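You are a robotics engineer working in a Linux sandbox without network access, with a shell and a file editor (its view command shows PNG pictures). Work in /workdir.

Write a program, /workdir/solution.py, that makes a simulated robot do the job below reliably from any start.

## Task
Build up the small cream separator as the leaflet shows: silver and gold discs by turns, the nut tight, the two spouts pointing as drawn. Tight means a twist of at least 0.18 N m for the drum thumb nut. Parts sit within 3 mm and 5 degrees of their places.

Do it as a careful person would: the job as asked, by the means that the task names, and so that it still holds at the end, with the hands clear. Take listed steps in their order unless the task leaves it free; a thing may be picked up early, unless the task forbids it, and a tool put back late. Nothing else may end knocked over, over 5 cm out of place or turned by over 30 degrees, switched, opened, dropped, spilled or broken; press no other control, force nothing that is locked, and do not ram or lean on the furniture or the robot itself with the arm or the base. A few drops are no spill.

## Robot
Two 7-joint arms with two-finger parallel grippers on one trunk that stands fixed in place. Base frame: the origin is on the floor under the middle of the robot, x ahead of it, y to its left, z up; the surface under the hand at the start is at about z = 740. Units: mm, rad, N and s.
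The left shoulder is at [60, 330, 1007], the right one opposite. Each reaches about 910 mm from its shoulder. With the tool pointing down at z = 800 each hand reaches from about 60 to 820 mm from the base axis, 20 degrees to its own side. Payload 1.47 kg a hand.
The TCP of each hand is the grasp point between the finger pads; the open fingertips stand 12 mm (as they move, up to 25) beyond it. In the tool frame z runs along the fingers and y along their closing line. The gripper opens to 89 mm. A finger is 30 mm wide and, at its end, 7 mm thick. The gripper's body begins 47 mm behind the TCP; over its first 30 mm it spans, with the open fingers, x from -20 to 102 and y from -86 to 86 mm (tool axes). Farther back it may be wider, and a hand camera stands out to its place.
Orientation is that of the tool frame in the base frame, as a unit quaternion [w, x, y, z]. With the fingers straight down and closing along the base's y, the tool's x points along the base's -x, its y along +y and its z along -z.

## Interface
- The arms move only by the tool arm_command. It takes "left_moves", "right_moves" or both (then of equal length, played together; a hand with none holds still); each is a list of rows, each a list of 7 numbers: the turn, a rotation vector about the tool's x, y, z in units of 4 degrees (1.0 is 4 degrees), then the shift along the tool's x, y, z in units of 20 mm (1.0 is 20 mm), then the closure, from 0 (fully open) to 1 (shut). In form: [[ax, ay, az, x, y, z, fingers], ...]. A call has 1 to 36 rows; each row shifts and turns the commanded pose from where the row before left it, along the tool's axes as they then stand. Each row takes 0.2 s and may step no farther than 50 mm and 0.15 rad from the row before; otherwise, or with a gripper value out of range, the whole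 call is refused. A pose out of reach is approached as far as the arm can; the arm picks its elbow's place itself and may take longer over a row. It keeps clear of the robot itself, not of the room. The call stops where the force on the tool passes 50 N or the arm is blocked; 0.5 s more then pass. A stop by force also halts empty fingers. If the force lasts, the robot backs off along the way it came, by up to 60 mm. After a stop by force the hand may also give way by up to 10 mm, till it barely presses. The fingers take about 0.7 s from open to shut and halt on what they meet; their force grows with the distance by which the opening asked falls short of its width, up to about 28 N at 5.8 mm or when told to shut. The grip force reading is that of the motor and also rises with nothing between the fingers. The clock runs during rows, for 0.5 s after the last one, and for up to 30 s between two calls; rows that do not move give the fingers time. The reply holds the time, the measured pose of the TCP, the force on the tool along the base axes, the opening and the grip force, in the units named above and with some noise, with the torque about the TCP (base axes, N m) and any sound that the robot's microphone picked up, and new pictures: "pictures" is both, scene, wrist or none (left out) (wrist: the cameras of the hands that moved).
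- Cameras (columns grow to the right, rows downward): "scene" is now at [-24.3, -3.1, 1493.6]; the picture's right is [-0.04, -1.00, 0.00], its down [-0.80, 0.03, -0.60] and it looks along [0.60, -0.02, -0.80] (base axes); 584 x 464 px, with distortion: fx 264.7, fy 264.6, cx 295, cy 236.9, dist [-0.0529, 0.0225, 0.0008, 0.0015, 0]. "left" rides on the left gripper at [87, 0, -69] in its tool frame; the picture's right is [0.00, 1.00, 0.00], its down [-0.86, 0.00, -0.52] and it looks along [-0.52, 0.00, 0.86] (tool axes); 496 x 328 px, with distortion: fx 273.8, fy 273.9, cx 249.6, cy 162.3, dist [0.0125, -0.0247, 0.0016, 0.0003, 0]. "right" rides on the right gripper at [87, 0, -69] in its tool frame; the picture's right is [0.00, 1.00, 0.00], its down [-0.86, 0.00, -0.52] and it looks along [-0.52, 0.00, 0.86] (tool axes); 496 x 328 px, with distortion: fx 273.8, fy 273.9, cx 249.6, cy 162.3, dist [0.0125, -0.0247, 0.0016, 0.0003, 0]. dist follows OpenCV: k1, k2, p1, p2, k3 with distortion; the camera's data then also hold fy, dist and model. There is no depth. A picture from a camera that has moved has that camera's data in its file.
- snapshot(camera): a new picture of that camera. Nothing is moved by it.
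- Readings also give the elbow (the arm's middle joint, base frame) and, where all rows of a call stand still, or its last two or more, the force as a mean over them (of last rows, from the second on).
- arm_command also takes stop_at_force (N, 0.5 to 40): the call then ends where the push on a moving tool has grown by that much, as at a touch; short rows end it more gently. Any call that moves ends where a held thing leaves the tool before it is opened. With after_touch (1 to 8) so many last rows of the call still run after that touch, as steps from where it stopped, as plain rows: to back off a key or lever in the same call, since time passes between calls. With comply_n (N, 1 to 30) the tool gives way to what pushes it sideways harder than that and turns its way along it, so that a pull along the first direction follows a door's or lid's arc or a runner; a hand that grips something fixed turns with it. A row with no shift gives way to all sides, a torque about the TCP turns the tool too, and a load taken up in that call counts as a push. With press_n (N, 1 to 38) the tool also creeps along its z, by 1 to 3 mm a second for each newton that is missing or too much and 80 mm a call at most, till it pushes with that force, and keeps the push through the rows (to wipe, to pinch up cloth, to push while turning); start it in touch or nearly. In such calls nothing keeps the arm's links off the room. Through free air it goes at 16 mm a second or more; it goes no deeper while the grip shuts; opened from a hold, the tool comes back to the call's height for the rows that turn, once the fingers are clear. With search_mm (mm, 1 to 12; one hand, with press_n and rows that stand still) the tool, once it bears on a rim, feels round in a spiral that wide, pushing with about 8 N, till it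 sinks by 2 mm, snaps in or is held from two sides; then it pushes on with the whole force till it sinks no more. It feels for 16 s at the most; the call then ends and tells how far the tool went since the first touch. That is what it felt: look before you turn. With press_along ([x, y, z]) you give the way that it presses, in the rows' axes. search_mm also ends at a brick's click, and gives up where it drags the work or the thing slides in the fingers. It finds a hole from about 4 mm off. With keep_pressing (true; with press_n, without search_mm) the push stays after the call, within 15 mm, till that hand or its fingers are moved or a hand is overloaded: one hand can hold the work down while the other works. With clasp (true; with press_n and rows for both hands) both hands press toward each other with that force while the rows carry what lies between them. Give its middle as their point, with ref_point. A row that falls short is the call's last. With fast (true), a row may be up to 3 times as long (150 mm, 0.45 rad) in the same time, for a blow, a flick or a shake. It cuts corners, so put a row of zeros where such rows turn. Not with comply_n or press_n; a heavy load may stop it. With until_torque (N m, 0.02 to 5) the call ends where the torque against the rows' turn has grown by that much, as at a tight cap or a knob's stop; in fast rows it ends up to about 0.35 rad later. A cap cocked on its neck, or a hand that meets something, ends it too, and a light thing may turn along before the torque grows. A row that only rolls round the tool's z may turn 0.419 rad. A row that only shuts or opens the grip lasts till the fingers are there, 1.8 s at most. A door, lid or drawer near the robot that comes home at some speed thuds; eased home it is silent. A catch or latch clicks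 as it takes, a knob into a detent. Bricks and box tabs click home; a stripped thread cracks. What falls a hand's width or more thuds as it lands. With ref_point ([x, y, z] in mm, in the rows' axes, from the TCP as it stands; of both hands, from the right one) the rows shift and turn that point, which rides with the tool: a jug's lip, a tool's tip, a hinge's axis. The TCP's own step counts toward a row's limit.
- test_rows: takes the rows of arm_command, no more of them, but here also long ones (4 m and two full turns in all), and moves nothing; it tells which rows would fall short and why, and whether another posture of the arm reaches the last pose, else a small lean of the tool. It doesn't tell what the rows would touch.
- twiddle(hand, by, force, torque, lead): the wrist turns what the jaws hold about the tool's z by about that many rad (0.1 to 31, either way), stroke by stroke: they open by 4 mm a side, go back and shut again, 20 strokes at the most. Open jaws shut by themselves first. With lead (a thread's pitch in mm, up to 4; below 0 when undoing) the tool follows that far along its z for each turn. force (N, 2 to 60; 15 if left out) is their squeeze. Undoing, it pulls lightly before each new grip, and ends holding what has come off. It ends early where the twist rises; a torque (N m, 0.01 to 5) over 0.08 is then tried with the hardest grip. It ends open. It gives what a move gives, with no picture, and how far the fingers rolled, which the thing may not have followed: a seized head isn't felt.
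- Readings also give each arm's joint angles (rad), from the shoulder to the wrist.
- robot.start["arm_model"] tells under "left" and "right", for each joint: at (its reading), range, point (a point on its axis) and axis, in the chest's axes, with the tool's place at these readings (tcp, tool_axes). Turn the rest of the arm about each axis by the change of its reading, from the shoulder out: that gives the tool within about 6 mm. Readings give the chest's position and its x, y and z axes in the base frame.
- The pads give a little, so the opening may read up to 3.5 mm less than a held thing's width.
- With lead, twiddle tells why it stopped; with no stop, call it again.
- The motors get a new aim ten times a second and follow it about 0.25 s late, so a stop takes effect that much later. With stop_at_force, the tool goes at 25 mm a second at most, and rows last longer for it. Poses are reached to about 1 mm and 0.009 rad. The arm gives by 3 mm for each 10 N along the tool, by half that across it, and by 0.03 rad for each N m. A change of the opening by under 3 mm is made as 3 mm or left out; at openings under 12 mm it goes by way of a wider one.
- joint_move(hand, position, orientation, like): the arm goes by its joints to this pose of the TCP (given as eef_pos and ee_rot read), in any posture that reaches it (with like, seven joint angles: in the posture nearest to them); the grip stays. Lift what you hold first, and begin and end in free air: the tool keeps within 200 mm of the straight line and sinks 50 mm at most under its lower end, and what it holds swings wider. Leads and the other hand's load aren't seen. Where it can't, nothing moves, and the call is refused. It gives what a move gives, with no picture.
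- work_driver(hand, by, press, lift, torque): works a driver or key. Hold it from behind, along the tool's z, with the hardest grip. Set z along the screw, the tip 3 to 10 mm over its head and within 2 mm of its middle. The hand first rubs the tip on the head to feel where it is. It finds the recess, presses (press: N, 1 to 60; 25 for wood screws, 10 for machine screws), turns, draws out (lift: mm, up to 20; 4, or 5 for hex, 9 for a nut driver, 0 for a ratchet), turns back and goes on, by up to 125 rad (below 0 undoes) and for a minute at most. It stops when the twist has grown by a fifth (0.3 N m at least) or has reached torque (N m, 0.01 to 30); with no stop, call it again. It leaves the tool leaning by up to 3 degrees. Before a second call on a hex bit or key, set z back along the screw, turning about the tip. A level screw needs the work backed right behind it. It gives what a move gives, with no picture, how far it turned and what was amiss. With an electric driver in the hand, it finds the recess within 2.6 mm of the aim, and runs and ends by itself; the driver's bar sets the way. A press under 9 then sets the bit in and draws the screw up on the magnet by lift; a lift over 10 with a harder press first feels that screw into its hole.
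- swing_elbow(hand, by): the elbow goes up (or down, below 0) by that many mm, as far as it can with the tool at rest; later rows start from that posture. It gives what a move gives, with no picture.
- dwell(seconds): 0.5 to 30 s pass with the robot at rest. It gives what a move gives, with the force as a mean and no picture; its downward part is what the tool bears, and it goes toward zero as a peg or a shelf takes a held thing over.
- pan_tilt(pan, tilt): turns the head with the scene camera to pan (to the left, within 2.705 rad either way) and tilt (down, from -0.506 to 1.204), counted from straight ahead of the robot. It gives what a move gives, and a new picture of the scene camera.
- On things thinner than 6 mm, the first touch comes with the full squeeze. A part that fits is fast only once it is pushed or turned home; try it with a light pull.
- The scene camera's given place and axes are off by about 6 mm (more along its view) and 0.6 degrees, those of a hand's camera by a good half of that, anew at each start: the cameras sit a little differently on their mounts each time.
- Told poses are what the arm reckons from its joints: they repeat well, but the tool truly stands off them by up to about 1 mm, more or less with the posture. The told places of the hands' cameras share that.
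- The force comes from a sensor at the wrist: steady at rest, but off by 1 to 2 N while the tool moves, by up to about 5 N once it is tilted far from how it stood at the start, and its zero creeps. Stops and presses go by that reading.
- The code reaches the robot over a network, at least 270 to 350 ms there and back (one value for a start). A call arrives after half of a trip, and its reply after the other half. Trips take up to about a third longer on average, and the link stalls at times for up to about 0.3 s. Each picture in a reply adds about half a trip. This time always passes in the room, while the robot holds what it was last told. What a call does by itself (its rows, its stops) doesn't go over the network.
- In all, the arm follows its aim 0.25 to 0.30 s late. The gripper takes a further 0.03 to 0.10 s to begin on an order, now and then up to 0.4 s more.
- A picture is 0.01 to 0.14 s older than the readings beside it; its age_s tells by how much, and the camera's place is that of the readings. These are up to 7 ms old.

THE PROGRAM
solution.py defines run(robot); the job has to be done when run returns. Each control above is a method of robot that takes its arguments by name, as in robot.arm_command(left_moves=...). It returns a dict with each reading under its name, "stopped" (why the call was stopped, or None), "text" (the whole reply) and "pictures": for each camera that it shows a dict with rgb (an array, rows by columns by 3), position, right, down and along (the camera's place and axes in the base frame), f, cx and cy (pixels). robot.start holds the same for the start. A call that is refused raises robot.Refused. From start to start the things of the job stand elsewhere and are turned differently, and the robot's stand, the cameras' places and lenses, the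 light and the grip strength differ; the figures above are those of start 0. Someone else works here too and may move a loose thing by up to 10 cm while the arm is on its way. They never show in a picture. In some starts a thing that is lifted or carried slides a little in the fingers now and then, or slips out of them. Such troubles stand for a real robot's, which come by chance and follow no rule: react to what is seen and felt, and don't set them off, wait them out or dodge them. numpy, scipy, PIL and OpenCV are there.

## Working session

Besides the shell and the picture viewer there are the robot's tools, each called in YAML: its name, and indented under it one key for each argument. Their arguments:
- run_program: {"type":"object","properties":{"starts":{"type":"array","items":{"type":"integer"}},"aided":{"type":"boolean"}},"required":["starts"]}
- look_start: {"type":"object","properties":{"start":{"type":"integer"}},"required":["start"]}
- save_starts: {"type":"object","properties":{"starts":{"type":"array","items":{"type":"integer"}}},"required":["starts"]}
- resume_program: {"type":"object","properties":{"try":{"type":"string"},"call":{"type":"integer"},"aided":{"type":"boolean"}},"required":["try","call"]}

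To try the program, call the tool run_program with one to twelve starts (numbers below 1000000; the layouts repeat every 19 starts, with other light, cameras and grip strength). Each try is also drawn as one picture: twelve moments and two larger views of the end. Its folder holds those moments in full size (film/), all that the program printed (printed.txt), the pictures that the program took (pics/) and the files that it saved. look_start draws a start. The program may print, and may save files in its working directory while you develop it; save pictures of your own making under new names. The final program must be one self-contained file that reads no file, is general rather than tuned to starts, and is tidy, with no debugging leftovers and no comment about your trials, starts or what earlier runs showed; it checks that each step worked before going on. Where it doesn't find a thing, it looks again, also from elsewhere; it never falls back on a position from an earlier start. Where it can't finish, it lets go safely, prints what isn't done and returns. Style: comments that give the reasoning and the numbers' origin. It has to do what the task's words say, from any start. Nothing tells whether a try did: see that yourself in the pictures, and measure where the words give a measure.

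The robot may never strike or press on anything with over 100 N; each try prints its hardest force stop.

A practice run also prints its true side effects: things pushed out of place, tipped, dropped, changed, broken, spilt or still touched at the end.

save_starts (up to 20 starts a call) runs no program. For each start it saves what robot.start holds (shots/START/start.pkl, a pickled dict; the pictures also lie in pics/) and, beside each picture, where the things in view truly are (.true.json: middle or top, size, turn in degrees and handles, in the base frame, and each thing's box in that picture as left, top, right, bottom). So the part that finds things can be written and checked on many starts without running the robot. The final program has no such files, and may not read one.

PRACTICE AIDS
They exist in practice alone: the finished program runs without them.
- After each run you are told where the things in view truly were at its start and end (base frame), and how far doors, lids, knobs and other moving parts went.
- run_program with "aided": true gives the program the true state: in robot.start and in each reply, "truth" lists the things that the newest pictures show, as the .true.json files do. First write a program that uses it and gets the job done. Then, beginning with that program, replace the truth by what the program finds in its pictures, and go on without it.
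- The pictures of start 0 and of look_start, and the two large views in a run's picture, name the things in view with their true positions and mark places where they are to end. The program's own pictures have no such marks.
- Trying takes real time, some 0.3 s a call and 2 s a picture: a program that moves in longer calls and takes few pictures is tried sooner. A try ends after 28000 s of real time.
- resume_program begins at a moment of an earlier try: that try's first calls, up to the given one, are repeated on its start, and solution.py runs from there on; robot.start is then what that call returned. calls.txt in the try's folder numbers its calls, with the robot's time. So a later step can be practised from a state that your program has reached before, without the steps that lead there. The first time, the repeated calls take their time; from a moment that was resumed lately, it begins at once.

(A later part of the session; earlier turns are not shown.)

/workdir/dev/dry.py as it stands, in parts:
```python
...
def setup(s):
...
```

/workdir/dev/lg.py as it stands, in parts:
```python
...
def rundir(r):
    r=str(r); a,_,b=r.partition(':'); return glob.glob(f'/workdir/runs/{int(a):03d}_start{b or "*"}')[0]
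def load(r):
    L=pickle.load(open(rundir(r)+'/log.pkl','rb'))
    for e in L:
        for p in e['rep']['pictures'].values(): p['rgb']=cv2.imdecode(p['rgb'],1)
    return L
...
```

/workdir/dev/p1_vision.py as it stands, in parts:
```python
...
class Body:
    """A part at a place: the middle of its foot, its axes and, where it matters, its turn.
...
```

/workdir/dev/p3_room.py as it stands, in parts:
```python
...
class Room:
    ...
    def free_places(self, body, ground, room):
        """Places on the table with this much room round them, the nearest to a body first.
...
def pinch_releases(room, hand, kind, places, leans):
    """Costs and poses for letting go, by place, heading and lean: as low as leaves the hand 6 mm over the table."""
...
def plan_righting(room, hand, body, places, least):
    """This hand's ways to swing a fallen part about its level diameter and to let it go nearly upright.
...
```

```bash
cd /workdir/dev; cat p5_job.py
```

```text
# 0.18 N m is asked; the rest allows for the wrist sensor's error.
TIGHT = 0.26
# The drum's square socket can turn this far (degrees) each way on the spindle.
SOCKET_PLAY = 8.0
# How far above its seat a part may come to rest, and how far below it the hand aims. The arm's height is good to 2 mm.
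# On the stand a disc slides on by itself, the nut waits on the thread's start, and the float's well is 8 mm deep.
LANDINGS = {None: (3.5, 4), "silver": (12, 0), "gold": (12, 0), "nut": (13, 4), "float": (6, 4)}
# These parts stand loose on a ring; the others are held by the drum's stem.
ON_RINGS = ("milk", "cream", "chamber", "float", "tank")
# Each ring has 1.7 mm of play on the next, so the uppermost may stand up to 5 mm aside. These shifts cover that.
RING_TRIES = [*2.7 * toward(np.array([0.0, 180, 60, 240, 120, 300])), *5 * toward(np.arange(20.0, 360, 40))]
# A held part may swing about the closing line (tool y), or roll (tool x) as one side slides on its pad.
TIPS_IN_HAND = [(0, 0), (0, 6), (0, -6), (0, 12), (0, -12), (9, 0), (-9, 0), (0, 20), (0, -20), (16, 0), (-16, 0)]
# The heights over its seat at which a part is looked for on the stand.
HEIGHTS = np.arange(-12.0, 13)[:, None] * UP


def easiest(plans):
    return min((transfer for plan in plans for transfer in plan), key=lambda transfer: transfer.cost, default=None)


class Job(Lookout):
    """Builds the separator, one checked step after the other."""

    def __init__(self, robot):
        super().__init__(robot)
        self.bearer = None
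        self.nut_tight = self.slid_up = False

    def target(self, hand, kind, seat):
        stand = self.room.stack[0]
        yaw = stand.yaw + TROUGHS.get(kind, 0) if kind in PERIODS else None
        return Body(kind, self.centres.get(hand, stand.foot) + seat * UP, yaw=yaw)

    def plan_to_stand(self, body, seat, least):
        """A disc is let go on the stem, just before the fingertips (7 mm below it) meet what is under it."""
        target = self.target(None, body.kind, max(seat + 6, 120) if GRIPS[body.kind] is DISC_GRIP else seat)
        top = max(part.at(part.shape.height)[2] for part in self.room.stack)
        return easiest(plan_transfer(self.room, hand, body, target, max(top + 22 - target.foot[2], 30),
                                     body.kind == "nut", least) for hand in self.hands)

    def plan_to_table(self, body, seat, least):
        """A transfer to a free place from which the part can then be taken to the stand. A disc needs an empty peg."""
        room = 30 + (125 if body.kind in TROUGHS else body.shape.radius)
        places = self.room.free_pegs() if body.kind in ON_PEGS else self.room.free_places(body, self.ground, room)
        for place in places[:30]:
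            transfer = easiest(plan_transfer(self.room, hand, body, Body(body.kind, place), 45, False, least)
                               for hand in self.hands)
            if transfer:
                yaw = None if body.yaw is None else body.yaw + transfer.place[3] - transfer.pick[3]
                if self.can_go_on(body, Body(body.kind, place, yaw=yaw), seat):
                    return transfer
        return None

    def plan_away(self, body, seat):
        """A way to drag a low part out of a corner or into reach. One under 30 mm high slides before it topples."""
        if body.shape.height < 30 and body.lowest() < PEG_SHOULDER - 4:
            for shift in drag_shifts(self.room, body, self.ground):
                transfer = easiest(plan_drag(self.room, hand, body, shift) for hand in self.hands)
                if transfer and self.can_go_on(body, transfer.target, seat):
                    return transfer
        return None

    def can_go_on(self, body, moved, seat):
        """Whether a hand could take this part with room to spare, once it was moved like this."""
        index = self.room.loose.index(body)
        self.room.loose[index] = moved
        onward = self.plan_upright(moved, 5.0) if self.lies_over(moved) else self.plan_to_stand(moved, seat, 5.0)
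        self.room.loose[index] = body
        return onward is not None

    def lies_over(self, body):
        """Whether a part is tipped too far for its usual grip. A disc is that already when its rim is off the floor."""
        return body.tip_angle() > (5 if grip_for(body) is FLAT_GRIP else 20) or self.room.axis_of(body)[2] < 0

    def plan_upright(self, body, least):
        """A way to stand a fallen part up, at one of the nearest free places that lie well apart."""
        places = []
        for place in self.room.free_places(body, self.ground, body.shape.radius + 40):
            if len(places) < 16 and all(np.linalg.norm(place - other) > 70 for other in places):
                places.append(place)
        if not places or body.kind not in PINCHES:
            return None
        return easiest(plan_righting(self.room, hand, body, places, least) for hand in self.hands)

    def plan(self, kind, seat):
        """The next transfer for this step. The hand's balls are a few mm oversize, which a last try makes use of."""
        bodies = [body for body in self.room.loose if body.kind == kind]
        if not bodies:
            raise Trouble(f"the {NAMES[kind]} was not found")
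        # A part that has fallen is seen to first, while it is fresh in mind where it lies.
        fallen = [body for body in bodies if self.lies_over(body)]
        if kind == "base" and not fallen and bodies[0].yaw is None:
            self.read_socket(bodies[0])
        for least in (1.0, -6.0):
            if fallen and (transfer := self.plan_upright(fallen[0], least)):
                return transfer
            for planner in (self.plan_to_stand, self.plan_to_table):
                transfers = (planner(body, seat, least) for body in bodies if body not in fallen)
                if transfer := easiest([filter(None, transfers)]):
                    return transfer
            if least > 0 and (transfer := self.plan_away(bodies[0], seat)):
                return transfer
        # It may be no such part at all, so the next search passes it over.
        self.lose(bodies[0])
        self.fallen.add(kind)
        self.doubted = [bodies[0].middle()]
        raise Trouble(f"no hand can take the {NAMES[kind]}")

    def aim_at(self, transfer):
        """Look at the part from just above its grip. Returns the grip's pose by that look, and the way up from it."""
        hand, body = transfer.hand, transfer.body
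        dbg("=====", body.kind, hand.name, transfer.pick, transfer.place, transfer.cost)
        if hand.wound_up():
            dbg("unwind", np.degrees(hand.read("joint angles")), hand.read("elbow"))
            self.park(hand)
        TAG[0] = "look"
        hand.opening = transfer.grip.opening
        view = self.go(hand, raised(transfer.pick, transfer.grip.rise))
        planned, seen = body.foot.copy(), self.confirm(view, body)
        self.check_neighbours(view, body)
        self.glance(body)
        self.follow_trough(view, seen)
        if not isinstance(transfer.grip, Grip):
            body.foot += (seen.middle() - body.middle()) * [1, 1, 0]
            return transfer.pick + np.r_[body.foot - planned, 0, 0, 0], UP
        body.foot, body.axes, body.yaw = np.r_[seen.foot[:2], planned[2]], seen.axes, seen.yaw
        if abs(body.foot[2] - PEG_SHOULDER) < 1 and body.tip_angle() < 1:
            self.room.note_peg(body.foot)
        tip = Rotation.align_vectors([seen.axes[:, 2]], [UP])[0].as_matrix()
        point = body.foot + tip @ (transfer.pick[:3] - planned)
        return pose_of(point, tip @ tool_axes(transfer.pick), transfer.pick[3]), seen.axes[:, 2]

    def come_down(self, transfer, pose, way_up):
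        """Bring the open fingers round the part, ready to stop at a touch, and see that it is still there."""
        hand, body = transfer.hand, transfer.body
        TAG[0] = "down"
        hand.must_move(pose + np.r_[(transfer.grip.rise - 10) * way_up, 0, 0, 0], settle=0)
        if not hand.move(pose, step=4, stop_at_force=7, pictures="wrist") and hand.aim[2] > pose[2] + 3:
            self.lose(body)
            self.lose_round(body.foot)
            raise Trouble(f"the hand met something over the {NAMES[body.kind]}")
        if transfer.grip is FLAT_GRIP:
            # Feel for the table, and bear on it with about 4 N so that both fingertips lie on it.
            hand.move(raised(pose, -8), step=1, stop_at_force=4)
            hand.move(raised(hand.aim, -2), step=1, pictures="wrist")
            dbg("touch", hand.aim[2] - pose[2], hand.pose()[2] - pose[2], hand.read("wrist_force"))
        # In the hand's shade colours fade, so only the edges tell whether the part is still there.
        view, blockers = hand.view(), self.neighbours(body)
        merit = locate(view, body, grid(3, 1), STANDING, blockers).merit
        dbg("down", merit, visible_outline(view, body, blockers)[3])
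        if merit < 0.3 < visible_outline(view, body, blockers)[3]:
            self.lose(body)
            raise Trouble(f"the {NAMES[body.kind]} has gone from under the hand")

    def grasp(self, transfer):
        """Take the part, and learn where it sits in the hand. False if that has to be tried anew."""
        hand, body, grip = transfer.hand, transfer.body, transfer.grip
        pose, way_up = self.aim_at(transfer)
        self.come_down(transfer, pose, way_up)
        # The full squeeze comes at 6 mm under the width; asking for less would only shoot a slipping part away.
        TAG[0] = "shut"
        hand.set_opening(grip.width - 8, pictures="wrist")
        dbg("gap", hand.gap(), hand.read("finger_force"), hand.read("wrist_force"))
        view = hand.view()
        if grip is FLAT_GRIP and not self.comes_up(hand, pose):
            return False
        if abs(hand.gap() - grip.width) > (2.5 if grip.aside else 4.5):
            self.lose(body)
            raise Trouble(f"the {NAMES[body.kind]} is not between the fingers")
        # The pads may have shifted the part by 3 mm, but its height is still known, so this picture tells its swell.
        # A wide part's size tells its height better than the arm does.
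        heights, doubt = (np.arange(-3.0, 4)[:, None] * UP, 1.5) if body.shape.wide else (np.zeros((1, 3)), 0.02)
        shifts = (grid(4, 1) + heights[:, None]).reshape(-1, 3)
        seen = locate(view, body, shifts, (1, 1, doubt, FIXED, FIXED, 0.3), self.neighbours(body))
        dbg("shut", seen.foot - body.foot, seen.merit, seen.swell)
        if body.kind in TROUGHS:
            # The wall has flats; settling on one, the pads swing the spout about themselves by up to 4 degrees.
            seen.yaw += wrap(bearing(seen.foot - view.tool[:3]) - bearing(body.foot - view.tool[:3]))
        hand.hold(seen if seen.merit > 0.45 and isinstance(grip, Grip) else body, view.tool)
        hand.load.merit = max(seen.merit, 0.5)
        hand.transfer, transfer.pick = transfer, pose
        self.room.loose.remove(body)
        return True

    def comes_up(self, hand, pose):
        """Whether a flat disc follows the fingers by 10 mm; if not, they let go.

        Its rim is 1.5 mm high and has twelve flats, which can't be seen. It holds
        only across them (54.1 mm), not across the corners (56 mm). Fingers that
        slide up the cone mostly turn it onto its flats; if not, they were at a corner.
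        """
        gap = hand.gap()
        if 53 < gap < 54.6 and hand.move(raised(pose, 10), step=1.5) and hand.gap() > 53:
            return True
        self.slid_up = gap < 54.6 and not self.slid_up
        self.room.rim_turn += 0 if self.slid_up else 6 if 54.6 < gap < 55.35 else 15
        dbg("stays down", self.room.rim_turn)
        self.release(hand)
        return False

    @staticmethod
    def follow_trough(view, body):
        """Update a spout's direction if the picture shows its trough plainly."""
        yaw = trough_direction(view, body) if body.kind in TROUGHS else None
        if yaw is not None: dbg("  trough", wrap(yaw - body.yaw))
        if yaw is not None and abs(wrap(yaw - body.yaw)) < 20:
            body.yaw = yaw

    def check_load(self, hand):
        """Find the held part anew in the hand's picture, judging by how well it matched when it was taken.

        A wide part shows its place to 0.5 mm. For the others, a change under 1.4 mm
        and 2 degrees, or one that matches hardly better, is taken for noise.
        """
        name, wide, view = NAMES[hand.load.kind], hand.load.shape.wide, hand.view()
        if not hand.holding():
            raise Trouble(f"the {name} slipped out of the fingers")
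        expected, axes = hand.carried(view.tool), tool_axes(view.tool)
        pivot = (view.tool[:3] + (finger_reach(hand.gap()) - 6) * axes[:, 2] - expected.foot) @ expected.axes[:, 2]
        seen, usual, expected.merit = None, hand.load.merit, match(view, expected)
        # A slide along the line of sight hardly shows, so a far fit has to be clearly better than the near one.
        for reach, tip in [(1.5, (0, 0))] + [(10, tip) for tip in TIPS_IN_HAND]:
            guess = expected.shifted(np.r_[0, 0, 0, axes[:, :2] @ np.radians(tip) @ expected.axes[:, :2]], pivot)
            shifts = grid(reach, min(reach / 3, 1)) @ axes[:, [0, 2, 1]].T
            found = locate(view, guess, shifts, (2, 2, 2, 0.03, 0.03, 0.3) if wide else (1, 1, 1, 0.04, 0.04, FIXED),
                           pivot=pivot)
            seen = found if seen is None or found.merit > seen.merit + 0.08 else seen
            if seen.merit > 0.8 * usual:
                break
        slide, tipped = np.linalg.norm(seen.foot - expected.foot), np.linalg.norm(seen.axes[:, 2] - expected.axes[:, 2])
        dbg("held", (seen.foot - expected.foot) @ axes, "tip", np.degrees(tipped), seen.merit, expected.merit, usual, hand.gap())
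        if seen.merit < 0.45 * usual:
            raise Trouble(f"the {name} has shifted in the fingers")
        plain = wide or seen.merit > expected.merit + 0.15 and (slide > 1.4 or np.degrees(tipped) > 2)
        body = seen if plain and seen.merit > 0.6 * usual else expected
        self.follow_trough(view, body)
        hand.hold(body, view.tool)
        hand.load.merit = max(usual, seen.merit) if wide else usual

    @staticmethod
    def placing(hand, target, heading):
        """The tool pose, near this heading, that stands the held part upright at the target."""
        if target.yaw is not None:
            heading += wrap(target.yaw - hand.load.yaw - heading, PERIODS[target.kind])
        pose = np.r_[0, 0, 0, heading, hand.aim[4:]]
        upright = Rotation.align_vectors([UP], [hand.carried(pose).axes[:, 2]])[0].as_matrix()
        pose = pose_of(pose[:3], upright @ tool_axes(pose), heading)
        pose[:3] = target.foot - hand.carried(pose).foot
        return pose

    @staticmethod
    def lower(hand, pose, beyond):
        """Go straight down to `beyond` mm under a pose, or until the part rests. Returns how far short of it that was.

        A stop comes 0.25 s late, which at 7.5 mm a second adds about 6 N.
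< truncated lines 259-294 >
... self.lower(hand, pose, beyond)
                dbg("felt", short, hand.read("wrist_force"), hand.gap())
            if not hand.holding():
                raise Trouble(f"the {NAMES[target.kind]} slipped out of the fingers")
            if short <= allowed:
                return
            hand.must_move(np.r_[hand.aim[:2], pose[2] + max(lift - 14, short + 6), hand.aim[3:]], step=6, settle=0)
        raise Trouble(f"the {NAMES[target.kind]} does not go down into its place")

    def lift(self, hand):
        TAG[0] = "lift"
        hand.must_move(raised(hand.aim, 30), step=10, pictures="wrist")
        self.check_load(hand)

    @staticmethod
    def release(hand):
        """Open by 6 mm a side and rise until the fingertips are clear."""
        TAG[0] = "release"
        hand.load = None
        hand.set_opening(hand.gap() + 12)
        hand.move(raised(hand.aim, 40), step=10)

    def tighten(self, hand, target):
        """Run the nut down its 2 mm thread until the twist has twice risen to TIGHT with the nut on the hood."""
        TAG[0] = "nut"
        hand.load, grip, firm, idle = None, GRIPS["nut"], 0, 0
        for _ in range(10):
            reply = self.link.call("twiddle", hand=hand.name, by=10.0, force=15, torque=TIGHT, lead=2.0)
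            hand.aim, hand.opening = hand.pose(), grip.width + 12
            view = hand.view()
            nut = locate(view, target, np.arange(-3.0, 14)[:, None] * UP, (0.3, 0.3, 3, 0.02, 0.02, 0.1))
            dbg("twiddle", reply["stopped"], reply["fingers rolled"], hand.aim, "nut", nut.foot - target.foot, nut.merit)
            if nut.merit < (0.5 if colouring(view, nut) > 0.5 else 0.8):
                raise Trouble("the nut has left the stem")
            resisted = "torque" in (reply["stopped"] or "")
            if resisted and nut.foot[2] > target.foot[2] + 4.5:
                # A nut that binds this high has started askew: back it off by a turn.
                self.link.call("twiddle", hand=hand.name, by=-6.0, force=15, lead=-2.0)
                hand.aim, resisted = hand.pose(), False
            firm = firm + 1 if resisted else 0
            idle = idle + 1 if not resisted and nut.foot[2] < target.foot[2] + 2 else 0
            if idle == 3:
                # Nearly five turns on the hood with no twist: the thread takes the nut only one way up.
                self.room.nut_axis = -UP
                raise Trouble("the nut turns freely on the stem and has to be turned over")
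            # The tool wanders by a few mm, so it is centred anew, high enough to follow 10 rad (3.2 mm) of thread.
            hand.must_move(grip.poses(target.foot + 2 * UP, hand.aim[3:4], 0, 0)[0], step=3)
            if firm == 2:
                # Tightening has driven the drum to the end of its play; bring it back square with the spindle.
                hand.set_opening(grip.width - 8)
                hand.move(hand.aim + [0, 0, 0, SOCKET_PLAY, 0, 0])
                self.nut_tight = True
                return
        raise Trouble("the nut does not come tight")

    @staticmethod
    def fit_on_rings(view, target):
        """The best fit of a part near its place on the rings, and how far it is from there."""
        shifts = (grid(7, 1) + HEIGHTS[:, None]).reshape(-1, 3)
        seen = locate(view, target, shifts, (1, 1, 2, 0.02, 0.02, 0.3))
        # With one side of its 8 mm skirt left on the rim, it stands 4 mm high and is tipped by about 0.11 rad.
        for tip in 0.11 * toward(np.arange(0.0, 360, 45)) if seen.merit < 0.75 else ():
            cocked = locate(view, target.shifted(np.r_[4 * UP, tip[:2]]), grid(7, 1), (2, 2, 2, 0.04, 0.04, 0.3))
            seen = cocked if cocked.merit > seen.merit + 0.05 else seen
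        return seen, seen.foot - target.foot

    def fit_on_stem(self, view, target, rims):
        """The same for a part of the drum. Its size tells its distance poorly, so it is held to the top rim's axis."""
        stem = self.room.stack[1:2] if target.kind in ON_PEGS else []
        rim = Body(rims[-1].kind, np.r_[target.foot[:2], rims[-1].foot[2]])
        guess = target.shifted(np.r_[locate(view, rim, grid(5, 1), STANDING, [target]).foot - rim.foot, 0, 0])
        spread = (0.03, 0.03, 3, 0.02, 0.02, 0.3)
        seen = locate(view, guess, HEIGHTS, spread, rims + stem)
        if target.kind == "silver" and len(self.room.stack) == 2:
            # The bare drum base has a silver cone of its own, so that has to match worse than the disc does.
            bare = Body("base", np.r_[guess.foot[:2], stem[0].foot[2]])
            seen.merit *= locate(view, bare, HEIGHTS, spread, rims).merit < max(seen.merit, 0.7)
        return seen, seen.foot - guess.foot

    def sits_right(self, view, target):
        """Whether a picture shows the part in its place, and the best fit of it there if it shows at all."""
        rims = [body for body in self.room.stack if body.shape.wide]
        on_rings = target.kind in ON_RINGS
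        seen, miss = self.fit_on_rings(view, target) if on_rings else self.fit_on_stem(view, target, rims)
        colour = colouring(view, seen, rims)
        # Glare dims a disc's edges, but its colour differs from that of the one under it.
        shown = colour > 0.5 and seen.merit > (0.4 if target.kind in ON_PEGS and colour > 0.85 else 0.55)
        dbg("check", target.kind, miss, "tip", seen.tip_angle(), seen.merit, colour)
        # A picture tells a small part's height only to 3 mm or so; a disc that stands high also holds up the hood.
        high = 3 if target.shape.wide else 6 if target.kind in ON_PEGS else 4.5
        # The task allows 3 mm and 5 degrees; the angles keep a margin for the fit's error.
        right = shown and np.hypot(*miss[:2]) < 3 and miss[2] < high and seen.tip_angle() < 3.5
        if target.kind in TROUGHS:
            seen.yaw = trough_direction(view, seen)
            dbg("  trough", seen.yaw)
            shown = shown and seen.yaw is not None
            right = right and shown and abs(wrap(seen.yaw - target.yaw)) < 3
        return right and (target.kind != "nut" or self.nut_tight), seen if shown else None

    def inspect(self, hand, kind, seat):
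        """Whether the part sits in its place; it then joins the stack. Seen astray there, it is loose again."""
        TAG[0] = "check"
        target, astray = self.target(hand, kind, seat), []
        point = target.at(target.shape.height) + (45 * toward(target.yaw) if kind in TROUGHS else 0)
        # From straight above, a trough shows its direction and the float its place, whatever their height.
        lean = 31 if kind in (*TROUGHS, "float") else 0
        # The fingers hide a trough from some sides.
        for swing in (0, 80, -80, 120, -120, 40, -40) if kind in TROUGHS else (0, 80, -80):
            self.room.stack.append(target)
            try:
                view = self.look_at(hand, point, 190, lean, swing)
            finally:
                self.room.stack.pop()
            right, seen = self.sits_right(view, target) if view else (False, None)
            if right:
                self.room.stack.append(target)
                self.bearer = None
                return True
            astray += [seen] if seen else []
        if astray:
            # The pegs' wood can pass for a trough in one picture, so the direction that most of them give counts.
            yaws = np.array([body.yaw or 0.0 for body in astray])
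            votes = (abs(wrap(yaws[:, None] - yaws)) < 5).sum(1) + [body.merit for body in astray]
            self.room.loose.append(astray[votes.argmax()])
        else:
            self.hints.append(target.foot)
            self.fallen.add(kind)
            self.bearer = None
        return False

    def install(self, kind, seat):
        """One step of the leaflet. After a trouble it goes on from what it finds."""
        # A part that was let go over the stand may have come to rest in its place.
        if self.bearer and kind in self.missing() and self.inspect(self.bearer, kind, seat):
            return
        for _ in range(12):
            self.search()
            transfer = self.plan(kind, seat)
            try:
                if isinstance(transfer.grip, Fingertip):
                    self.drag(transfer)
                elif not self.grasp(transfer):
                    continue
                elif isinstance(transfer.grip, Pinch):
                    self.stand_up(transfer)
                elif self.room.off_axis(transfer.target.foot) > 20:
                    self.put_on_table(transfer)
                else:
                    self.put_on_stand(transfer, seat)
                    return
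            except Trouble:
                self.room.failed += [transfer.pick, transfer.place]
                raise
        raise Trouble(f"the {NAMES[kind]} does not come to stand where a hand can take it")

    def put_on_stand(self, transfer, seat):
        hand, kind = transfer.hand, transfer.body.kind
        target = self.target(hand, kind, transfer.target.foot[2] - self.room.stack[0].foot[2])
        threaded = kind == "nut" and self.room.off_axis(transfer.body.foot) < 4
        if not threaded:
            self.lift(hand)
        self.bearer, self.room.latest = hand, Body(kind, target.foot + 15 * UP, yaw=target.yaw)
        if not threaded:
            self.set_down(hand, target, transfer.place[3], transfer.lift)
        if kind == "nut":
            self.tighten(hand, target)
        self.release(hand)
        if not self.inspect(hand, kind, seat):
            raise Trouble(f"the {NAMES[kind]} does not sit right")

    def put_on_table(self, transfer):
        hand, target = transfer.hand, transfer.target
        self.lift(hand)
        self.set_down(hand, target, transfer.place[3], transfer.lift)
        body = hand.carried(hand.pose())
        self.room.loose.append(Body(body.kind, np.r_[body.foot[:2], target.foot[2]], yaw=body.yaw))
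        self.release(hand)

    def stand_up(self, transfer):
        """Swing a pinched part over and lower it. Where it then comes to rest has to be seen."""
        hand, place, arc = transfer.hand, transfer.place, np.zeros((1, 6))
        body = hand.carried(place)
        if transfer.grip.rolls and ROLLED < body.tip_angle() < 100:
            # The middle swings round the edge that stands on the table, as far down as the hand may go.
            radius, height = transfer.grip.width / 2, body.at(transfer.grip.height)[2] - TABLE
            tips = np.linspace(np.radians(body.tip_angle()), np.arcsin(np.clip(height / radius, 0.6, 0.9)), 16)[:, None]
            arc = radius * (np.sin(tips) * UP - np.cos(tips) * toward(bearing(body.axes[:, 2])))
            arc = np.c_[arc, 0 * arc]
            place = np.r_[(place + arc[0] - arc[-1])[:2], place[2] + arc[0, 2] - height, place[3:]]
        TAG[0] = "swing"
        hand.must_move(raised(hand.aim, transfer.lift), step=10, pictures="wrist")
        self.go(hand, raised(place, transfer.lift))
        self.lower(hand, place, 3 * transfer.grip.rolls)
        dbg("swung", hand.pose() - place, hand.gap(), body.tip_angle())
        if len(arc) > 1:
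            # 3 mm lower, the edge bears on the table with some 10 N and does not slide.
            hand.move(*raised(hand.aim + arc - arc[0], -3), stop_at_force=28, pictures="wrist")
            dbg("rolled", hand.pose() - transfer.place, hand.gap(), hand.read("wrist_force"), np.degrees(tips[-1]))
        if body.kind == "nut":
            self.room.nut_axis = tool_axes(place) @ tool_axes(transfer.pick).T @ self.room.axis_of(transfer.body)
        self.hints = [transfer.target.foot]
        self.fallen.add(body.kind)
        self.release(hand)

    def drag(self, transfer):
        """Slide a part along under the fingertips. Where it then lies has to be seen."""
        hand, body = transfer.hand, transfer.body
        pose = self.aim_at(transfer)[0]
        TAG[0] = "drag"
        self.lose(body)
        self.fallen.add(body.kind)
        hand.must_move(raised(pose, 30), settle=0)
        if self.lower(hand, pose, 8) > 5:
            raise Trouble(f"the hand met something over the {NAMES[body.kind]}")
        # 1.5 mm lower, the fingers bear on it with some 5 N.
        start = raised(hand.aim, -1.5)
        dbg("drag", hand.aim - pose, hand.read("wrist_force"))
        hand.move(start, start + transfer.place - transfer.pick, step=5, stop_at_force=15, pictures="wrist")
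        dbg("dragged", hand.aim - transfer.place, hand.read("wrist_force"))
        self.hints.append(hand.aim[:3])
        hand.must_move(raised(hand.aim, transfer.lift), step=10)

    def let_go(self, hand):
        """Put a held part back where it came from, or failing that straight down, and open the fingers."""
        if hand.holding():
            pose = hand.transfer.pick
            if not isinstance(hand.transfer.grip, Pinch):
                pose = self.placing(hand, Body(hand.load.kind, hand.transfer.body.foot), pose[3])
            try:
                self.go(hand, raised(pose, 45))
            except Trouble:
                pose = raised(hand.aim, TABLE + 4 - hand.carried(hand.aim).lowest())
            self.lower(hand, pose, 2)
        self.hints.append(hand.aim[:3])
        self.fallen.add(hand.load.kind)
        if self.room.off_axis(hand.aim) > 150:
            self.bearer = None
        self.release(hand)

    def recover(self):
        """Empty the hands, and take both home into an easy posture."""
        TAG[0] = "recover"
        for hand in self.hands if self.room.stack else []:
            try:
                if hand.load:
                    self.let_go(hand)
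                elif not hand.at_home():
                    self.release(hand)
                self.park(hand)
                hand.unwind()
            except Trouble as trouble:
                print(f"While clearing the hands: {trouble}.")

    def persist(self, action, *arguments):
        """Try an action until it works; whether it did."""
        for _ in range(TRIES):
            try:
                action(*arguments)
                return True
            except (Trouble, ValueError, cv2.error) as trouble:
                # The last two come from a picture in which nothing can be fitted; that too calls for a new look.
                dbg("TROUBLE", trouble, "" if isinstance(trouble, Trouble) else traceback.format_exc())
                print(f"Trouble: {trouble}.")
                self.recover()
        return False


def run(robot):
    job = Job(robot)
    if job.persist(job.find_stand) and job.persist(job.survey):
        for kind, seat in STEPS:
            if not job.persist(job.install, kind, seat):
                break
        job.persist(lambda: [job.park(hand) for hand in job.hands])
    left = job.wanted() if job.room.stack else [kind for kind, _ in STEPS]
    print("Not done: " + ", ".join(NAMES[kind] for kind in left) + "." if left else "The separator is built up.")
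```

```bash
cd /workdir/dev; cat p4_look.py; cat /tmp/t.py; cat dry.py
```

```text
# From 450 mm a hand's camera takes in 800 by 540 mm, so these views cover all that the arms can reach.
SURVEY = {"left": [(400, 280), (760, 270)], "right": [(420, -150), (460, -520), (720, -470), (760, -120)]}
# How often a step is begun anew before it is given up.
TRIES = 6


class Lookout:
    """Moves the hands about, and keeps track of where things are."""

    def __init__(self, robot):
        self.link = Link(robot)
        self.hands = [Hand(self.link, "left"), Hand(self.link, "right")]
        self.room = Room(self.hands)
        self.centres = {}
        self.hints, self.ground, self.doubted, self.suspected, self.fallen = [], [], [], [], set()
        self.in_vain = 0

    def travel(self, hand, goal, **options):
        way = self.room.route(hand, hand.aim, goal, max(hand.gap(), hand.opening), hand.load)
        if way is None:
            raise Trouble(f"there is no free way for the {hand.name} hand")
        hand.must_move(*way, **options)

    def park(self, hand):
        try:
            if not hand.at_home():
                self.travel(hand, hand.home())
        except Trouble:
            # Where rows fall short, the joints still find a way. It may dip by 50 mm, so the hand first rises.
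            clear = self.room.cylinders()[:, 3].max() + 80
            for inward in (0, 80):
                if hand.aim[2] < clear:
                    nearer = hand.aim[:3] - inward * toward(hand.outward(hand.aim))
                    hand.move(np.r_[nearer[:2], clear + 20, hand.aim[3:]])
            if hand.aim[2] < clear or hand.load:
                raise
        if hand.wound_up() or not hand.at_home():
            hand.unwind()

    def go(self, hand, goal):
        """Move there past everything, once the other arm is out of the way, and take a picture."""
        self.park(self.hands[hand is self.hands[0]])
        if hand.load is None and hand.wound_up(160):
            self.park(hand)
        self.travel(hand, goal, pictures="wrist")
        return hand.view()

    def look_at(self, hand, point, distance, lean=31, swing=0):
        """A picture of a point from the clear pose nearest to the wanted one; None if the hand gets to no such pose.

        At a lean of 31 degrees the camera looks straight down.
        """
        choices = [(abs(tilt - lean) + 0.3 * abs(turn - swing) + 60 * abs(far - 1),
                    hand.sighting(point, far * distance, hand.outward(point) + turn, tilt))
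                   for tilt in (0, 10, 20, 31, 40, 50) for turn in range(-120, 121, 20) for far in (0.85, 1, 1.2)]
        poses = np.array([pose for _, pose in sorted(choices, key=lambda choice: choice[0])])
        poses = poses[hand.slack(poses) > 12]
        if len(poses):
            poses = poses[self.room.clearance(hand, poses, max(hand.gap(), hand.opening)) > 22]
        if not len(poses):
            return None
        eyes, points = poses[:, :3] + tool_axes(poses) @ CAMERA, np.tile(point, (len(poses), 1))
        hidden = np.any([body.hides(points, eyes) for body in self.room.stack + self.room.loose], 0)
        try:
            return self.go(hand, poses[hidden.argmin()])
        except Trouble:
            dbg("  no look")
            self.park(hand)
            return None

    def nearest_hand(self, point):
        return min(self.hands, key=lambda hand: np.linalg.norm(point - hand.shoulder))

    def find_stand(self):
        """Clear the head camera's view, and find the stand and the leaflet with it."""
        for hand in self.hands:
            hand.unwind()
        TAG[0] = "scene"
        stand = None
        for pan, tilt in ((-0.1, 0.92), (0.3, 0.85), (-0.5, 0.85), (0.0, 0.7), (0.1, 1.1)):
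            view = View(self.link.call("pan_tilt", pan=pan, tilt=tilt)["pictures"]["scene"])
            stands = [body for body in detect(view, ["stand"]) if body.merit > 0.55]
            stand = stand or max(stands, key=lambda body: body.merit, default=None)
            self.room.leaflet = self.room.leaflet or find_leaflet(view)
            dbg("scene", stand and stand.foot, stand and stand.merit, self.room.leaflet)
            if stand and self.room.leaflet:
                self.room.stack = [stand]
                return
        raise Trouble("the stand and the leaflet were not found")

    def set_camera(self, hand):
        """Calibrate a hand's camera on the stand. Returns the views taken, the one from afar first."""
        TAG[0] = "cal"
        hand.opening = 0
        far = self.look_at(hand, self.room.stack[0].at(60), 400)
        if far is None:
            raise Trouble(f"the {hand.name} hand can't look at the stand")
        stand = Body("stand", locate(far, self.room.stack[0], grid(40, 1.5), STANDING).foot)
        views = [self.look_at(hand, stand.at(105), 180, lean, swing)
                 for lean, swing in ((40, -60), (0, -80), (0, 0), (40, 0), (40, 60), (0, 80))]
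        views = [view for view in views if view]
        mount, stand, quality = calibrate(views, stand) if len(views) > 3 else (None, None, 0)
        dbg("cal", hand.name, len(views), mount[:3], np.degrees(mount[3:]), stand.foot, quality)
        if quality < 0.55:
            raise Trouble(f"the {hand.name} camera could not be set by the stand")
        hand.mount = mount
        far.remount(mount)
        # Each arm keeps its own measure of the stand, which has that arm's errors in it.
        self.centres[hand] = self.room.stack[0].foot = stand.foot
        return [far, *views]

    def survey(self):
        """Calibrate both cameras, and find the crank and the parts."""
        wide, close = [], []
        for hand in self.hands[::-1]:
            views = self.set_camera(hand)
            close += views
            TAG[0] = "survey"
            wide += views[:1] + [self.look_at(hand, np.r_[spot, TABLE], 450) for spot in SURVEY[hand.name]]
        self.room.stack[0].yaw = crank_direction(close, self.room.stack[0])
        dbg("crank", self.room.stack[0].yaw)
        self.take_stock([view for view in wide if view])
        self.search()

    def wanted(self):
        return [kind for kind, _ in STEPS[len(self.room.stack) - 1:]]

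    def missing(self):
        kinds = self.wanted()
        for body in self.room.loose:
            kinds.remove(body.kind)
        return kinds

    def take_stock(self, views):
        """Add the missing parts that these pictures show: large ones first, and no two in one place."""
        found = []
        for view in views:
            for body in detect(view, [kind for kind in SHAPES if kind in set(self.missing()) - self.fallen]):
                if body.kind in TROUGHS:
                    body.yaw = trough_direction(view, body)
                if body.kind not in TROUGHS or body.yaw is not None:
                    found.append(body)
        for body in sorted(found, key=lambda body: (list(SHAPES).index(body.kind), -body.merit)):
            if (body.merit > 0.62 and body.kind in self.missing()
                    and not any(overlap(body, other) for other in self.room.loose + self.room.stack[:1])):
                self.room.loose.append(body)
                dbg("  stock", body.kind, np.round(body.foot), body.merit)
                self.ground.append(body.foot)
                if body.foot[2] > TABLE + 10:
                    self.room.note_peg(body.foot)

    def lose(self, body):
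        """A part is not where it was; it will be looked for round that place first."""
        self.room.loose.remove(body)
        self.hints.append(body.foot)

    def tall_parts(self, point):
        """The loose parts that a hand's body could meet with its fingers on the table at this point."""
        return [body for body in self.room.loose
                if body.shape.height > 35 and np.linalg.norm((body.foot - point)[:2]) < 300]

    def lose_round(self, point):
        """After an unforeseen touch at this point, the tall parts round it are looked for anew."""
        for body in self.tall_parts(point):
            self.lose(body)

    def convincing(self, body, merit):
        """Whether a fit has this merit. Glare can spoil a view, so each search in vain asks a little less."""
        return body.merit > merit - 0.04 * min(self.in_vain, 3)

    def measure(self, hand, view, guess, floor):
        """A part that lies anyhow near a guess, by this picture and two more from other sides; or None."""
        TAG[0] = "measure"
        swing = view.tool[3] - hand.outward(guess.middle())
        views = [self.look_at(hand, guess.middle(), 280, 0, wrap(swing + turn)) for turn in (120, -120)]
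        views = [view] + [other for other in views if other]
        # The rim of a large part that someone has moved here could pass for the missing one.
        for other in self.tall_parts(guess.foot):
            if any(self.has_gone(one, other) for one in views):
                dbg("  GONE", other.kind)
                self.lose(other)
                self.take_stock(views)
                if any(new.kind == other.kind and np.linalg.norm(new.foot - other.foot) > 8 for new in self.room.loose):
                    return None
        body = triangulate(views, guess, floor, self.neighbours(guess))
        dbg("  measure", body.kind, body.middle(), "tip", body.tip_angle(), "low", body.lowest() - TABLE, body.merit)
        if len(views) < 2 or not self.convincing(body, 0.65) or body.sunk():
            return None
        # It may be a part that is known already, or a piece of a wide part's rim, of a trough or of the crank.
        for other in self.room.loose + self.room.stack:
            if other.shape is body.shape and np.linalg.norm(body.middle() - other.middle()) < 12:
                return None
            rimmed = other.shape.wide and other in self.room.loose
            pieces = footprint(other) + [0, 0, 0, 15] if rimmed else appendages(other)
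            if len(pieces) and apart(body.middle()[None, None], 0, pieces) < -2:
                return None
        if body.kind == "nut" and body.tip_angle() > 90:
            body = Body("nut", body.at(body.shape.height), body.axes * [1, -1, -1])
        # Views that are nearly alike tell the height poorly, but with nothing near it a part can only be on the table.
        alone = apart((body.middle() - 200 * UP)[None, None], 0, self.room.cylinders()[:-1])[0] > body.shape.radius + 10
        rest = TABLE if alone else min((TABLE, BOARD, PEG_SHOULDER), key=lambda level: abs(level - body.lowest()))
        if alone or abs(rest - body.lowest()) < 4:
            body = Body(body.kind, body.foot, np.eye(3) if body.tip_angle() < 5 else body.axes)
            body.foot[2] += rest - body.lowest()
        if body.kind in TROUGHS:
            yaws = [yaw for view in views if (yaw := trough_direction(view, body)) is not None]
            body.yaw = yaws[0] if yaws else None
        return None if body.kind in TROUGHS and body.yaw is None else body

    def may_lie_at(self, point, tried):
        return (self.room.off_leaflet(point) > 0 and min(np.linalg.norm(point - place) for place in self.ground) < 300
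                and all(np.linalg.norm((point - place)[:2]) > 25 for place in tried))

    def on_table(self, view, point):
        """Whether the mat or the pegs' board is round this point, and not the floor beyond the table's edge."""
        round_it = np.r_[point[:2], TABLE] + 75 * toward(np.arange(0.0, 360, 10))
        round_it = round_it[view.shows(round_it, self.room.stack + self.room.loose)]
        return (len(round_it) < 6 or self.room.by_pegs(point)
                or tinted("mat", view.sample(view.rgb, view.project(round_it)[None])).mean() > 0.4)

    def find_fallen(self, hand, view, tried):
        """Add a missing part that this picture shows in any attitude, on the table or in the stand's cup."""
        for kind in sorted(set(self.missing()) & self.fallen):
            known = self.room.stack + self.room.loose
            guesses = [(body, body.middle(), TABLE) for body in detect(view, [kind])
                       if not any(overlap(body, other) for other in known)]
            for floor in (TABLE, CUP):
                points = [point for point in strays(view, kind, known, floor) if self.may_lie_at(point, tried)
                          and (self.on_table(view, point) if floor == TABLE else self.room.off_axis(point) < 60)]
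                for point in points[:3]:
                    blockers = self.neighbours(Body(kind, point))
                    guesses += [(guess, point, floor) for guess in tumbled(view, kind, point, floor, blockers)[:1]]
            dbg("  strays", kind, [(np.round(p).tolist(), round(float(g.merit), 2)) for g, p, f in guesses])
            # A peg's wood is much like brass, so what lies on the mat comes first.
            guesses.sort(key=lambda guess: 0.2 * (kind == "nut" and self.room.by_pegs(guess[1])) - guess[0].merit)
            for guess, point, floor in guesses[:2]:
                if self.convincing(guess, 0.58) and self.may_lie_at(point, tried):
                    tried.append(point)
                    body = self.measure(hand, view, guess, floor)
                    if body:
                        self.room.loose.append(body)
                        break

    def search(self):
        """Look until no part is missing: round the hinted places, then all over the table from new sides."""
        spots = [np.r_[x, y, TABLE] for y in (300, 30, -240, -510) for x in (380, 700)]
        looks = [(np.r_[hint[:2], TABLE], swing) for swing in (0, 80, -80) for hint in self.hints]
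        tried, self.doubted = self.doubted, []
        for point, swing in looks + [(spot, swing) for swing in (60, -60) for spot in spots]:
            if not self.missing():
                break
            TAG[0] = "search"
            dbg("search", self.missing(), point, swing)
            hand = self.nearest_hand(point)
            hand.opening = 0
            view = self.look_at(hand, point, 360, swing=swing + wrap(40 * self.in_vain, 100))
            if view:
                self.take_stock([view])
                self.find_fallen(hand, view, tried)
        # What was not found standing may have fallen over.
        self.fallen.update(self.missing())
        self.hints, self.in_vain = (self.hints[-3:], self.in_vain + 1) if self.missing() else ([], 0)

    def neighbours(self, body):
        return [other for other in self.room.loose + self.room.stack
                if other is not body and np.linalg.norm(other.foot[:2] - body.foot[:2]) < 220]

    def confirm(self, view, body):
        """The body as this close picture shows it, within 8 mm of where it was."""
        blockers = self.neighbours(body)
        seen = locate(view, body, grid(8, 1), STANDING if body.tip_angle() < 1 else TIPPED, blockers,
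                      pivot=body.shape.height / 2)
        dbg(TAG[0], body.kind, seen.foot - body.foot, seen.merit, colouring(view, seen, blockers))
        if seen.merit < 0.5 or colouring(view, seen, blockers) < 0.5:
            self.lose(body)
            raise Trouble(f"the {NAMES[body.kind]} is not where it was")
        return seen

    def has_gone(self, view, body):
        """Whether this picture should show a part, but does not."""
        blockers = self.neighbours(body)
        return (visible_outline(view, body, blockers)[3] > 0.7
                and locate(view, body, grid(8, 1), STANDING, blockers, tries=2).merit < 0.4)

    def check_neighbours(self, view, body):
        """Someone may have moved a part that this picture should show, perhaps into the hand's way."""
        for other in self.neighbours(body):
            if other in self.room.loose and self.has_gone(view, other):
                self.lose(other)
                raise Trouble(f"the {NAMES[other.kind]} is not where it was")

    def glance(self, body):
        """The head camera checks the tall parts round this one, as the hand's camera can't see behind the hand.

        The arm hides much, so a part counts as moved only where bare mat shows in its
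        place. The tank mirrors the mat, so each part may raise this alarm just once.
        """
        others = [other for other in self.tall_parts(body.foot) if other.kind not in (body.kind, *self.suspected)]
        view = View(self.link.call("snapshot", camera="scene")["pictures"]["scene"]) if others else None
        for other in others:
            rgb = view.sample(view.rgb, view.project(other.world(other.shape.skin()))[None])
            bare = (tinted("mat", rgb) & ~tinted(other.kind, rgb)).mean()
            if bare > 0.3 and locate(view, other, grid(15, 1.5), STANDING, self.neighbours(other)).merit < 0.5:
                self.suspected.append(other.kind)
                self.lose(other)
                raise Trouble(f"the {NAMES[other.kind]} is not where it was")

    def read_socket(self, base):
        """Look at the drum base from the side to learn how its socket is turned."""
        TAG[0] = "marks"
        for hand in sorted(self.hands, key=lambda hand: np.linalg.norm(base.foot - hand.shoulder)):
            for angle in (90, -90, 180, 0):
                view = self.look_at(hand, base.at(40) + 100 * toward(hand.outward(base.foot) + angle), 200, 20)
                if view is None or visible_outline(view, base, self.neighbours(base))[3] < 0.5:
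                    continue
                yaw, plainness = socket_direction(view, self.confirm(view, base), self.neighbours(base))
                dbg("marks", yaw, plainness)
                if plainness > 0.09:
                    base.yaw = yaw
                    return
        raise Trouble("the drum base's marks were not seen")
from dry import *
import pickle
from lg import rundir
ST=pickle.load(open(rundir('44:126')+'/states.pkl','rb')); s=ST[min(ST)]
job=setup(126%19); room=job.room; B=lambda v:[Body(k,f,np.array(a),y) for k,f,a,y in v]
room.stack=B(s['stack']); room.loose=[b for b in B(s['loose']) if b.kind!='base']; job.ground=[np.array(g) for g in s['ground']]
for az in range(-180,180,30):
    axes=Rotation.from_euler('ZY',[az,112.2],degrees=True).as_matrix(); b=Body('base',np.array([636.3,46.6,759.5])-38.9*axes[:,2],axes)
    room.loose.append(b); out=[]
    for least in (1,-6):
        t=job.plan_upright(b,least); out.append(t and (t.hand.name,round(t.cost),np.round(t.pick[3:]).tolist(),np.round(t.place[4])))
    h=job.hands[0]; turns=bearing(b.axes[:,2])+np.array([0,180]); c=b.at(3.5); leans=np.arange(-60.,86,5)
    H,T=np.array(list(product(h.outward(c)+wrap(turns-h.outward(c)),leans))).T
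    f,_=pinch_picks(room,h,b,H,T,1); print(az,out,[(round(a),round(t)) for a,t,x in zip(H,T,f) if np.isfinite(x)][::3])
    room.loose.remove(b)
from core import *
import sys,time
def setup(s):
    job=Job(FakeRobot(s)); room=job.room
    B=true_bodies(s); room.stack=[B[-1]]; room.loose=B[:-1]
    discs=[b for b in room.loose if b.kind=='silver']
    for b in discs[1::2]: b.kind='gold'
    for b in room.loose:
        if b.kind not in PERIODS: b.yaw=None
    room.leaflet=find_leaflet(View(job.link.robot.start['pictures']['scene']))
    room.pegs=[b.foot for b in room.loose if b.foot[2]>750]; job.ground=[b.foot for b in room.loose]
    for h in job.hands: h.aim=h.home()
    return job
def play(job,t):
    room=job.room; h=t.hand; grip=GRIPS[t.body.kind]
    r1=room.route(h,h.home(),raised(t.pick,LOOK_RISE),grip.opening)
    h.hold(t.body,t.pick); room.loose.remove(t.body)
    t0=time.time(); r2=room.route(h,raised(t.pick,30),raised(t.place,t.lift),grip.width,h.load); h.load=None
    return f"{t.body.kind[:3]}:{h.name[0]}"+(f"{r2[0][2]-t.pick[2]:.0f}{'' if len(r2)==5 else 'S'}/{time.time()-t0:.1f}" if r2 else '')+('' if r1 else '!R1')+('' if r2 else '!R2')
if __name__=='__main__':
  for s in map(int,sys.argv[1:]):
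    job=setup(s); room=job.room; out=[]; t0=time.time()
    for kind,seat in STEPS:
        t=job.plan(kind,seat)
        if np.linalg.norm(t.target.foot[:2]-room.stack[0].foot[:2])>20:
            out.append(play(job,t)+f'>{t.target.foot[:2]}'); room.loose.append(Body(kind,t.target.foot,yaw=None if t.body.yaw is None else t.body.yaw+t.place[3]-t.pick[3])); t=job.plan(kind,seat)
        out.append(play(job,t))
        room.stack.append(job.target(None,kind,seat))
    print(s,' '.join(out),f'{time.time()-t0:.0f}s',flush=True)
```

```bash
cd /workdir/dev; cat > /tmp/t2.py <<'EOF'
from dry import *
import pickle
from lg import rundir
ST=pickle.load(open(rundir('44:126')+'/states.pkl','rb')); s=ST[min(ST)]
job=setup(126%19); room=job.room; B=lambda v:[Body(k,f,np.array(a),y) for k,f,a,y in v]
room.stack=B(s['stack']); room.loose=[b for b in B(s['loose']) if b.kind!='base']; job.ground=[np.array(g) for g in s['ground']]
print([(b.kind,np.round(b.foot[:2]).tolist()) for b in room.loose+room.stack])
az=30
axes=Rotation.from_euler('ZY',[az,112.2],degrees=True).as_matrix(); b=Body('base',np.array([636.3,46.6,759.5])-38.9*axes[:,2],axes)
room.loose.append(b)
for r in (40,30,20,10):
    pl=room.free_places(b,job.ground,b.shape.radius+r); print(r,len(pl),[p[:2].tolist() for p in pl[:10]])
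places=[]
for place in room.free_places(b, job.ground, b.shape.radius + 40):
    if len(places) < 16 and all(np.linalg.norm(place - other) > 70 for other in places): places.append(place)
leans = np.arange(-60.0, 86, 5)
if places:
  for h in job.hands:
    c,sp=pinch_releases(room,h,'base',places,leans); print(h.name,[int(np.isfinite(c[...,i]).sum()) for i in range(len(leans))])
    print(len(list(plan_righting(room,h,b,places,1.0))))
print(b.shape.radius,b.shape.height,np.degrees(np.arctan2(b.shape.radius, b.shape.height / 2)))
EOF
PYTHONPATH=.:$PYTHONPATH python3 /tmp/t2.py; grep -n "TROUBLE\|measure" ../runs/044_start126/dbg.txt | head -30
```

```text
[('tank', [654.0, 276.0]), ('milk', [435.0, -316.0]), ('cream', [580.0, -275.0]), ('chamber', [499.0, -515.0]), ('hood', [433.0, -63.0]), ('top', [451.0, 304.0]), ('silver', [364.0, 215.0]), ('silver', [452.0, 216.0]), ('silver', [365.0, 127.0]), ('gold', [363.0, 303.0]), ('gold', [453.0, 126.0]), ('float', [710.0, -324.0]), ('nut', [585.0, 125.0]), ('stand', [550.0, -101.0])]
40 0 []
30 1 [[680.0, -20.0]]
20 6 [[600.0, 60.0], [540.0, 60.0], [680.0, -20.0], [480.0, 20.0], [440.0, -180.0], [440.0, -200.0]]
10 11 [[600.0, 60.0], [540.0, 60.0], [520.0, 20.0], [680.0, -20.0], [640.0, 140.0], [480.0, 20.0], [660.0, -160.0], [440.0, -160.0], [440.0, -180.0], [440.0, -200.0]]
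33.8 77.8 40.98720018479698
28:[36] TROUBLE the right hand stopped short (injected slip) 
34:[48]   measure base [636.32  46.69 758.9 ] tip 112.26 low -1.08 0.81
35:[48] TROUBLE no hand can take the drum base 
74:[80] TROUBLE the drum base was not found 
77:[88]   measure base [636.5   46.41 760.78] tip 112.13 low 0.87 0.73
78:[88] TROUBLE no hand can take the drum base 
117:[120] TROUBLE the drum base was not found 
120:[128]   measure base [636.58  46.3  760.86] tip 112.11 low 0.96 0.7
121:[128] TROUBLE no hand can take the drum base 
```

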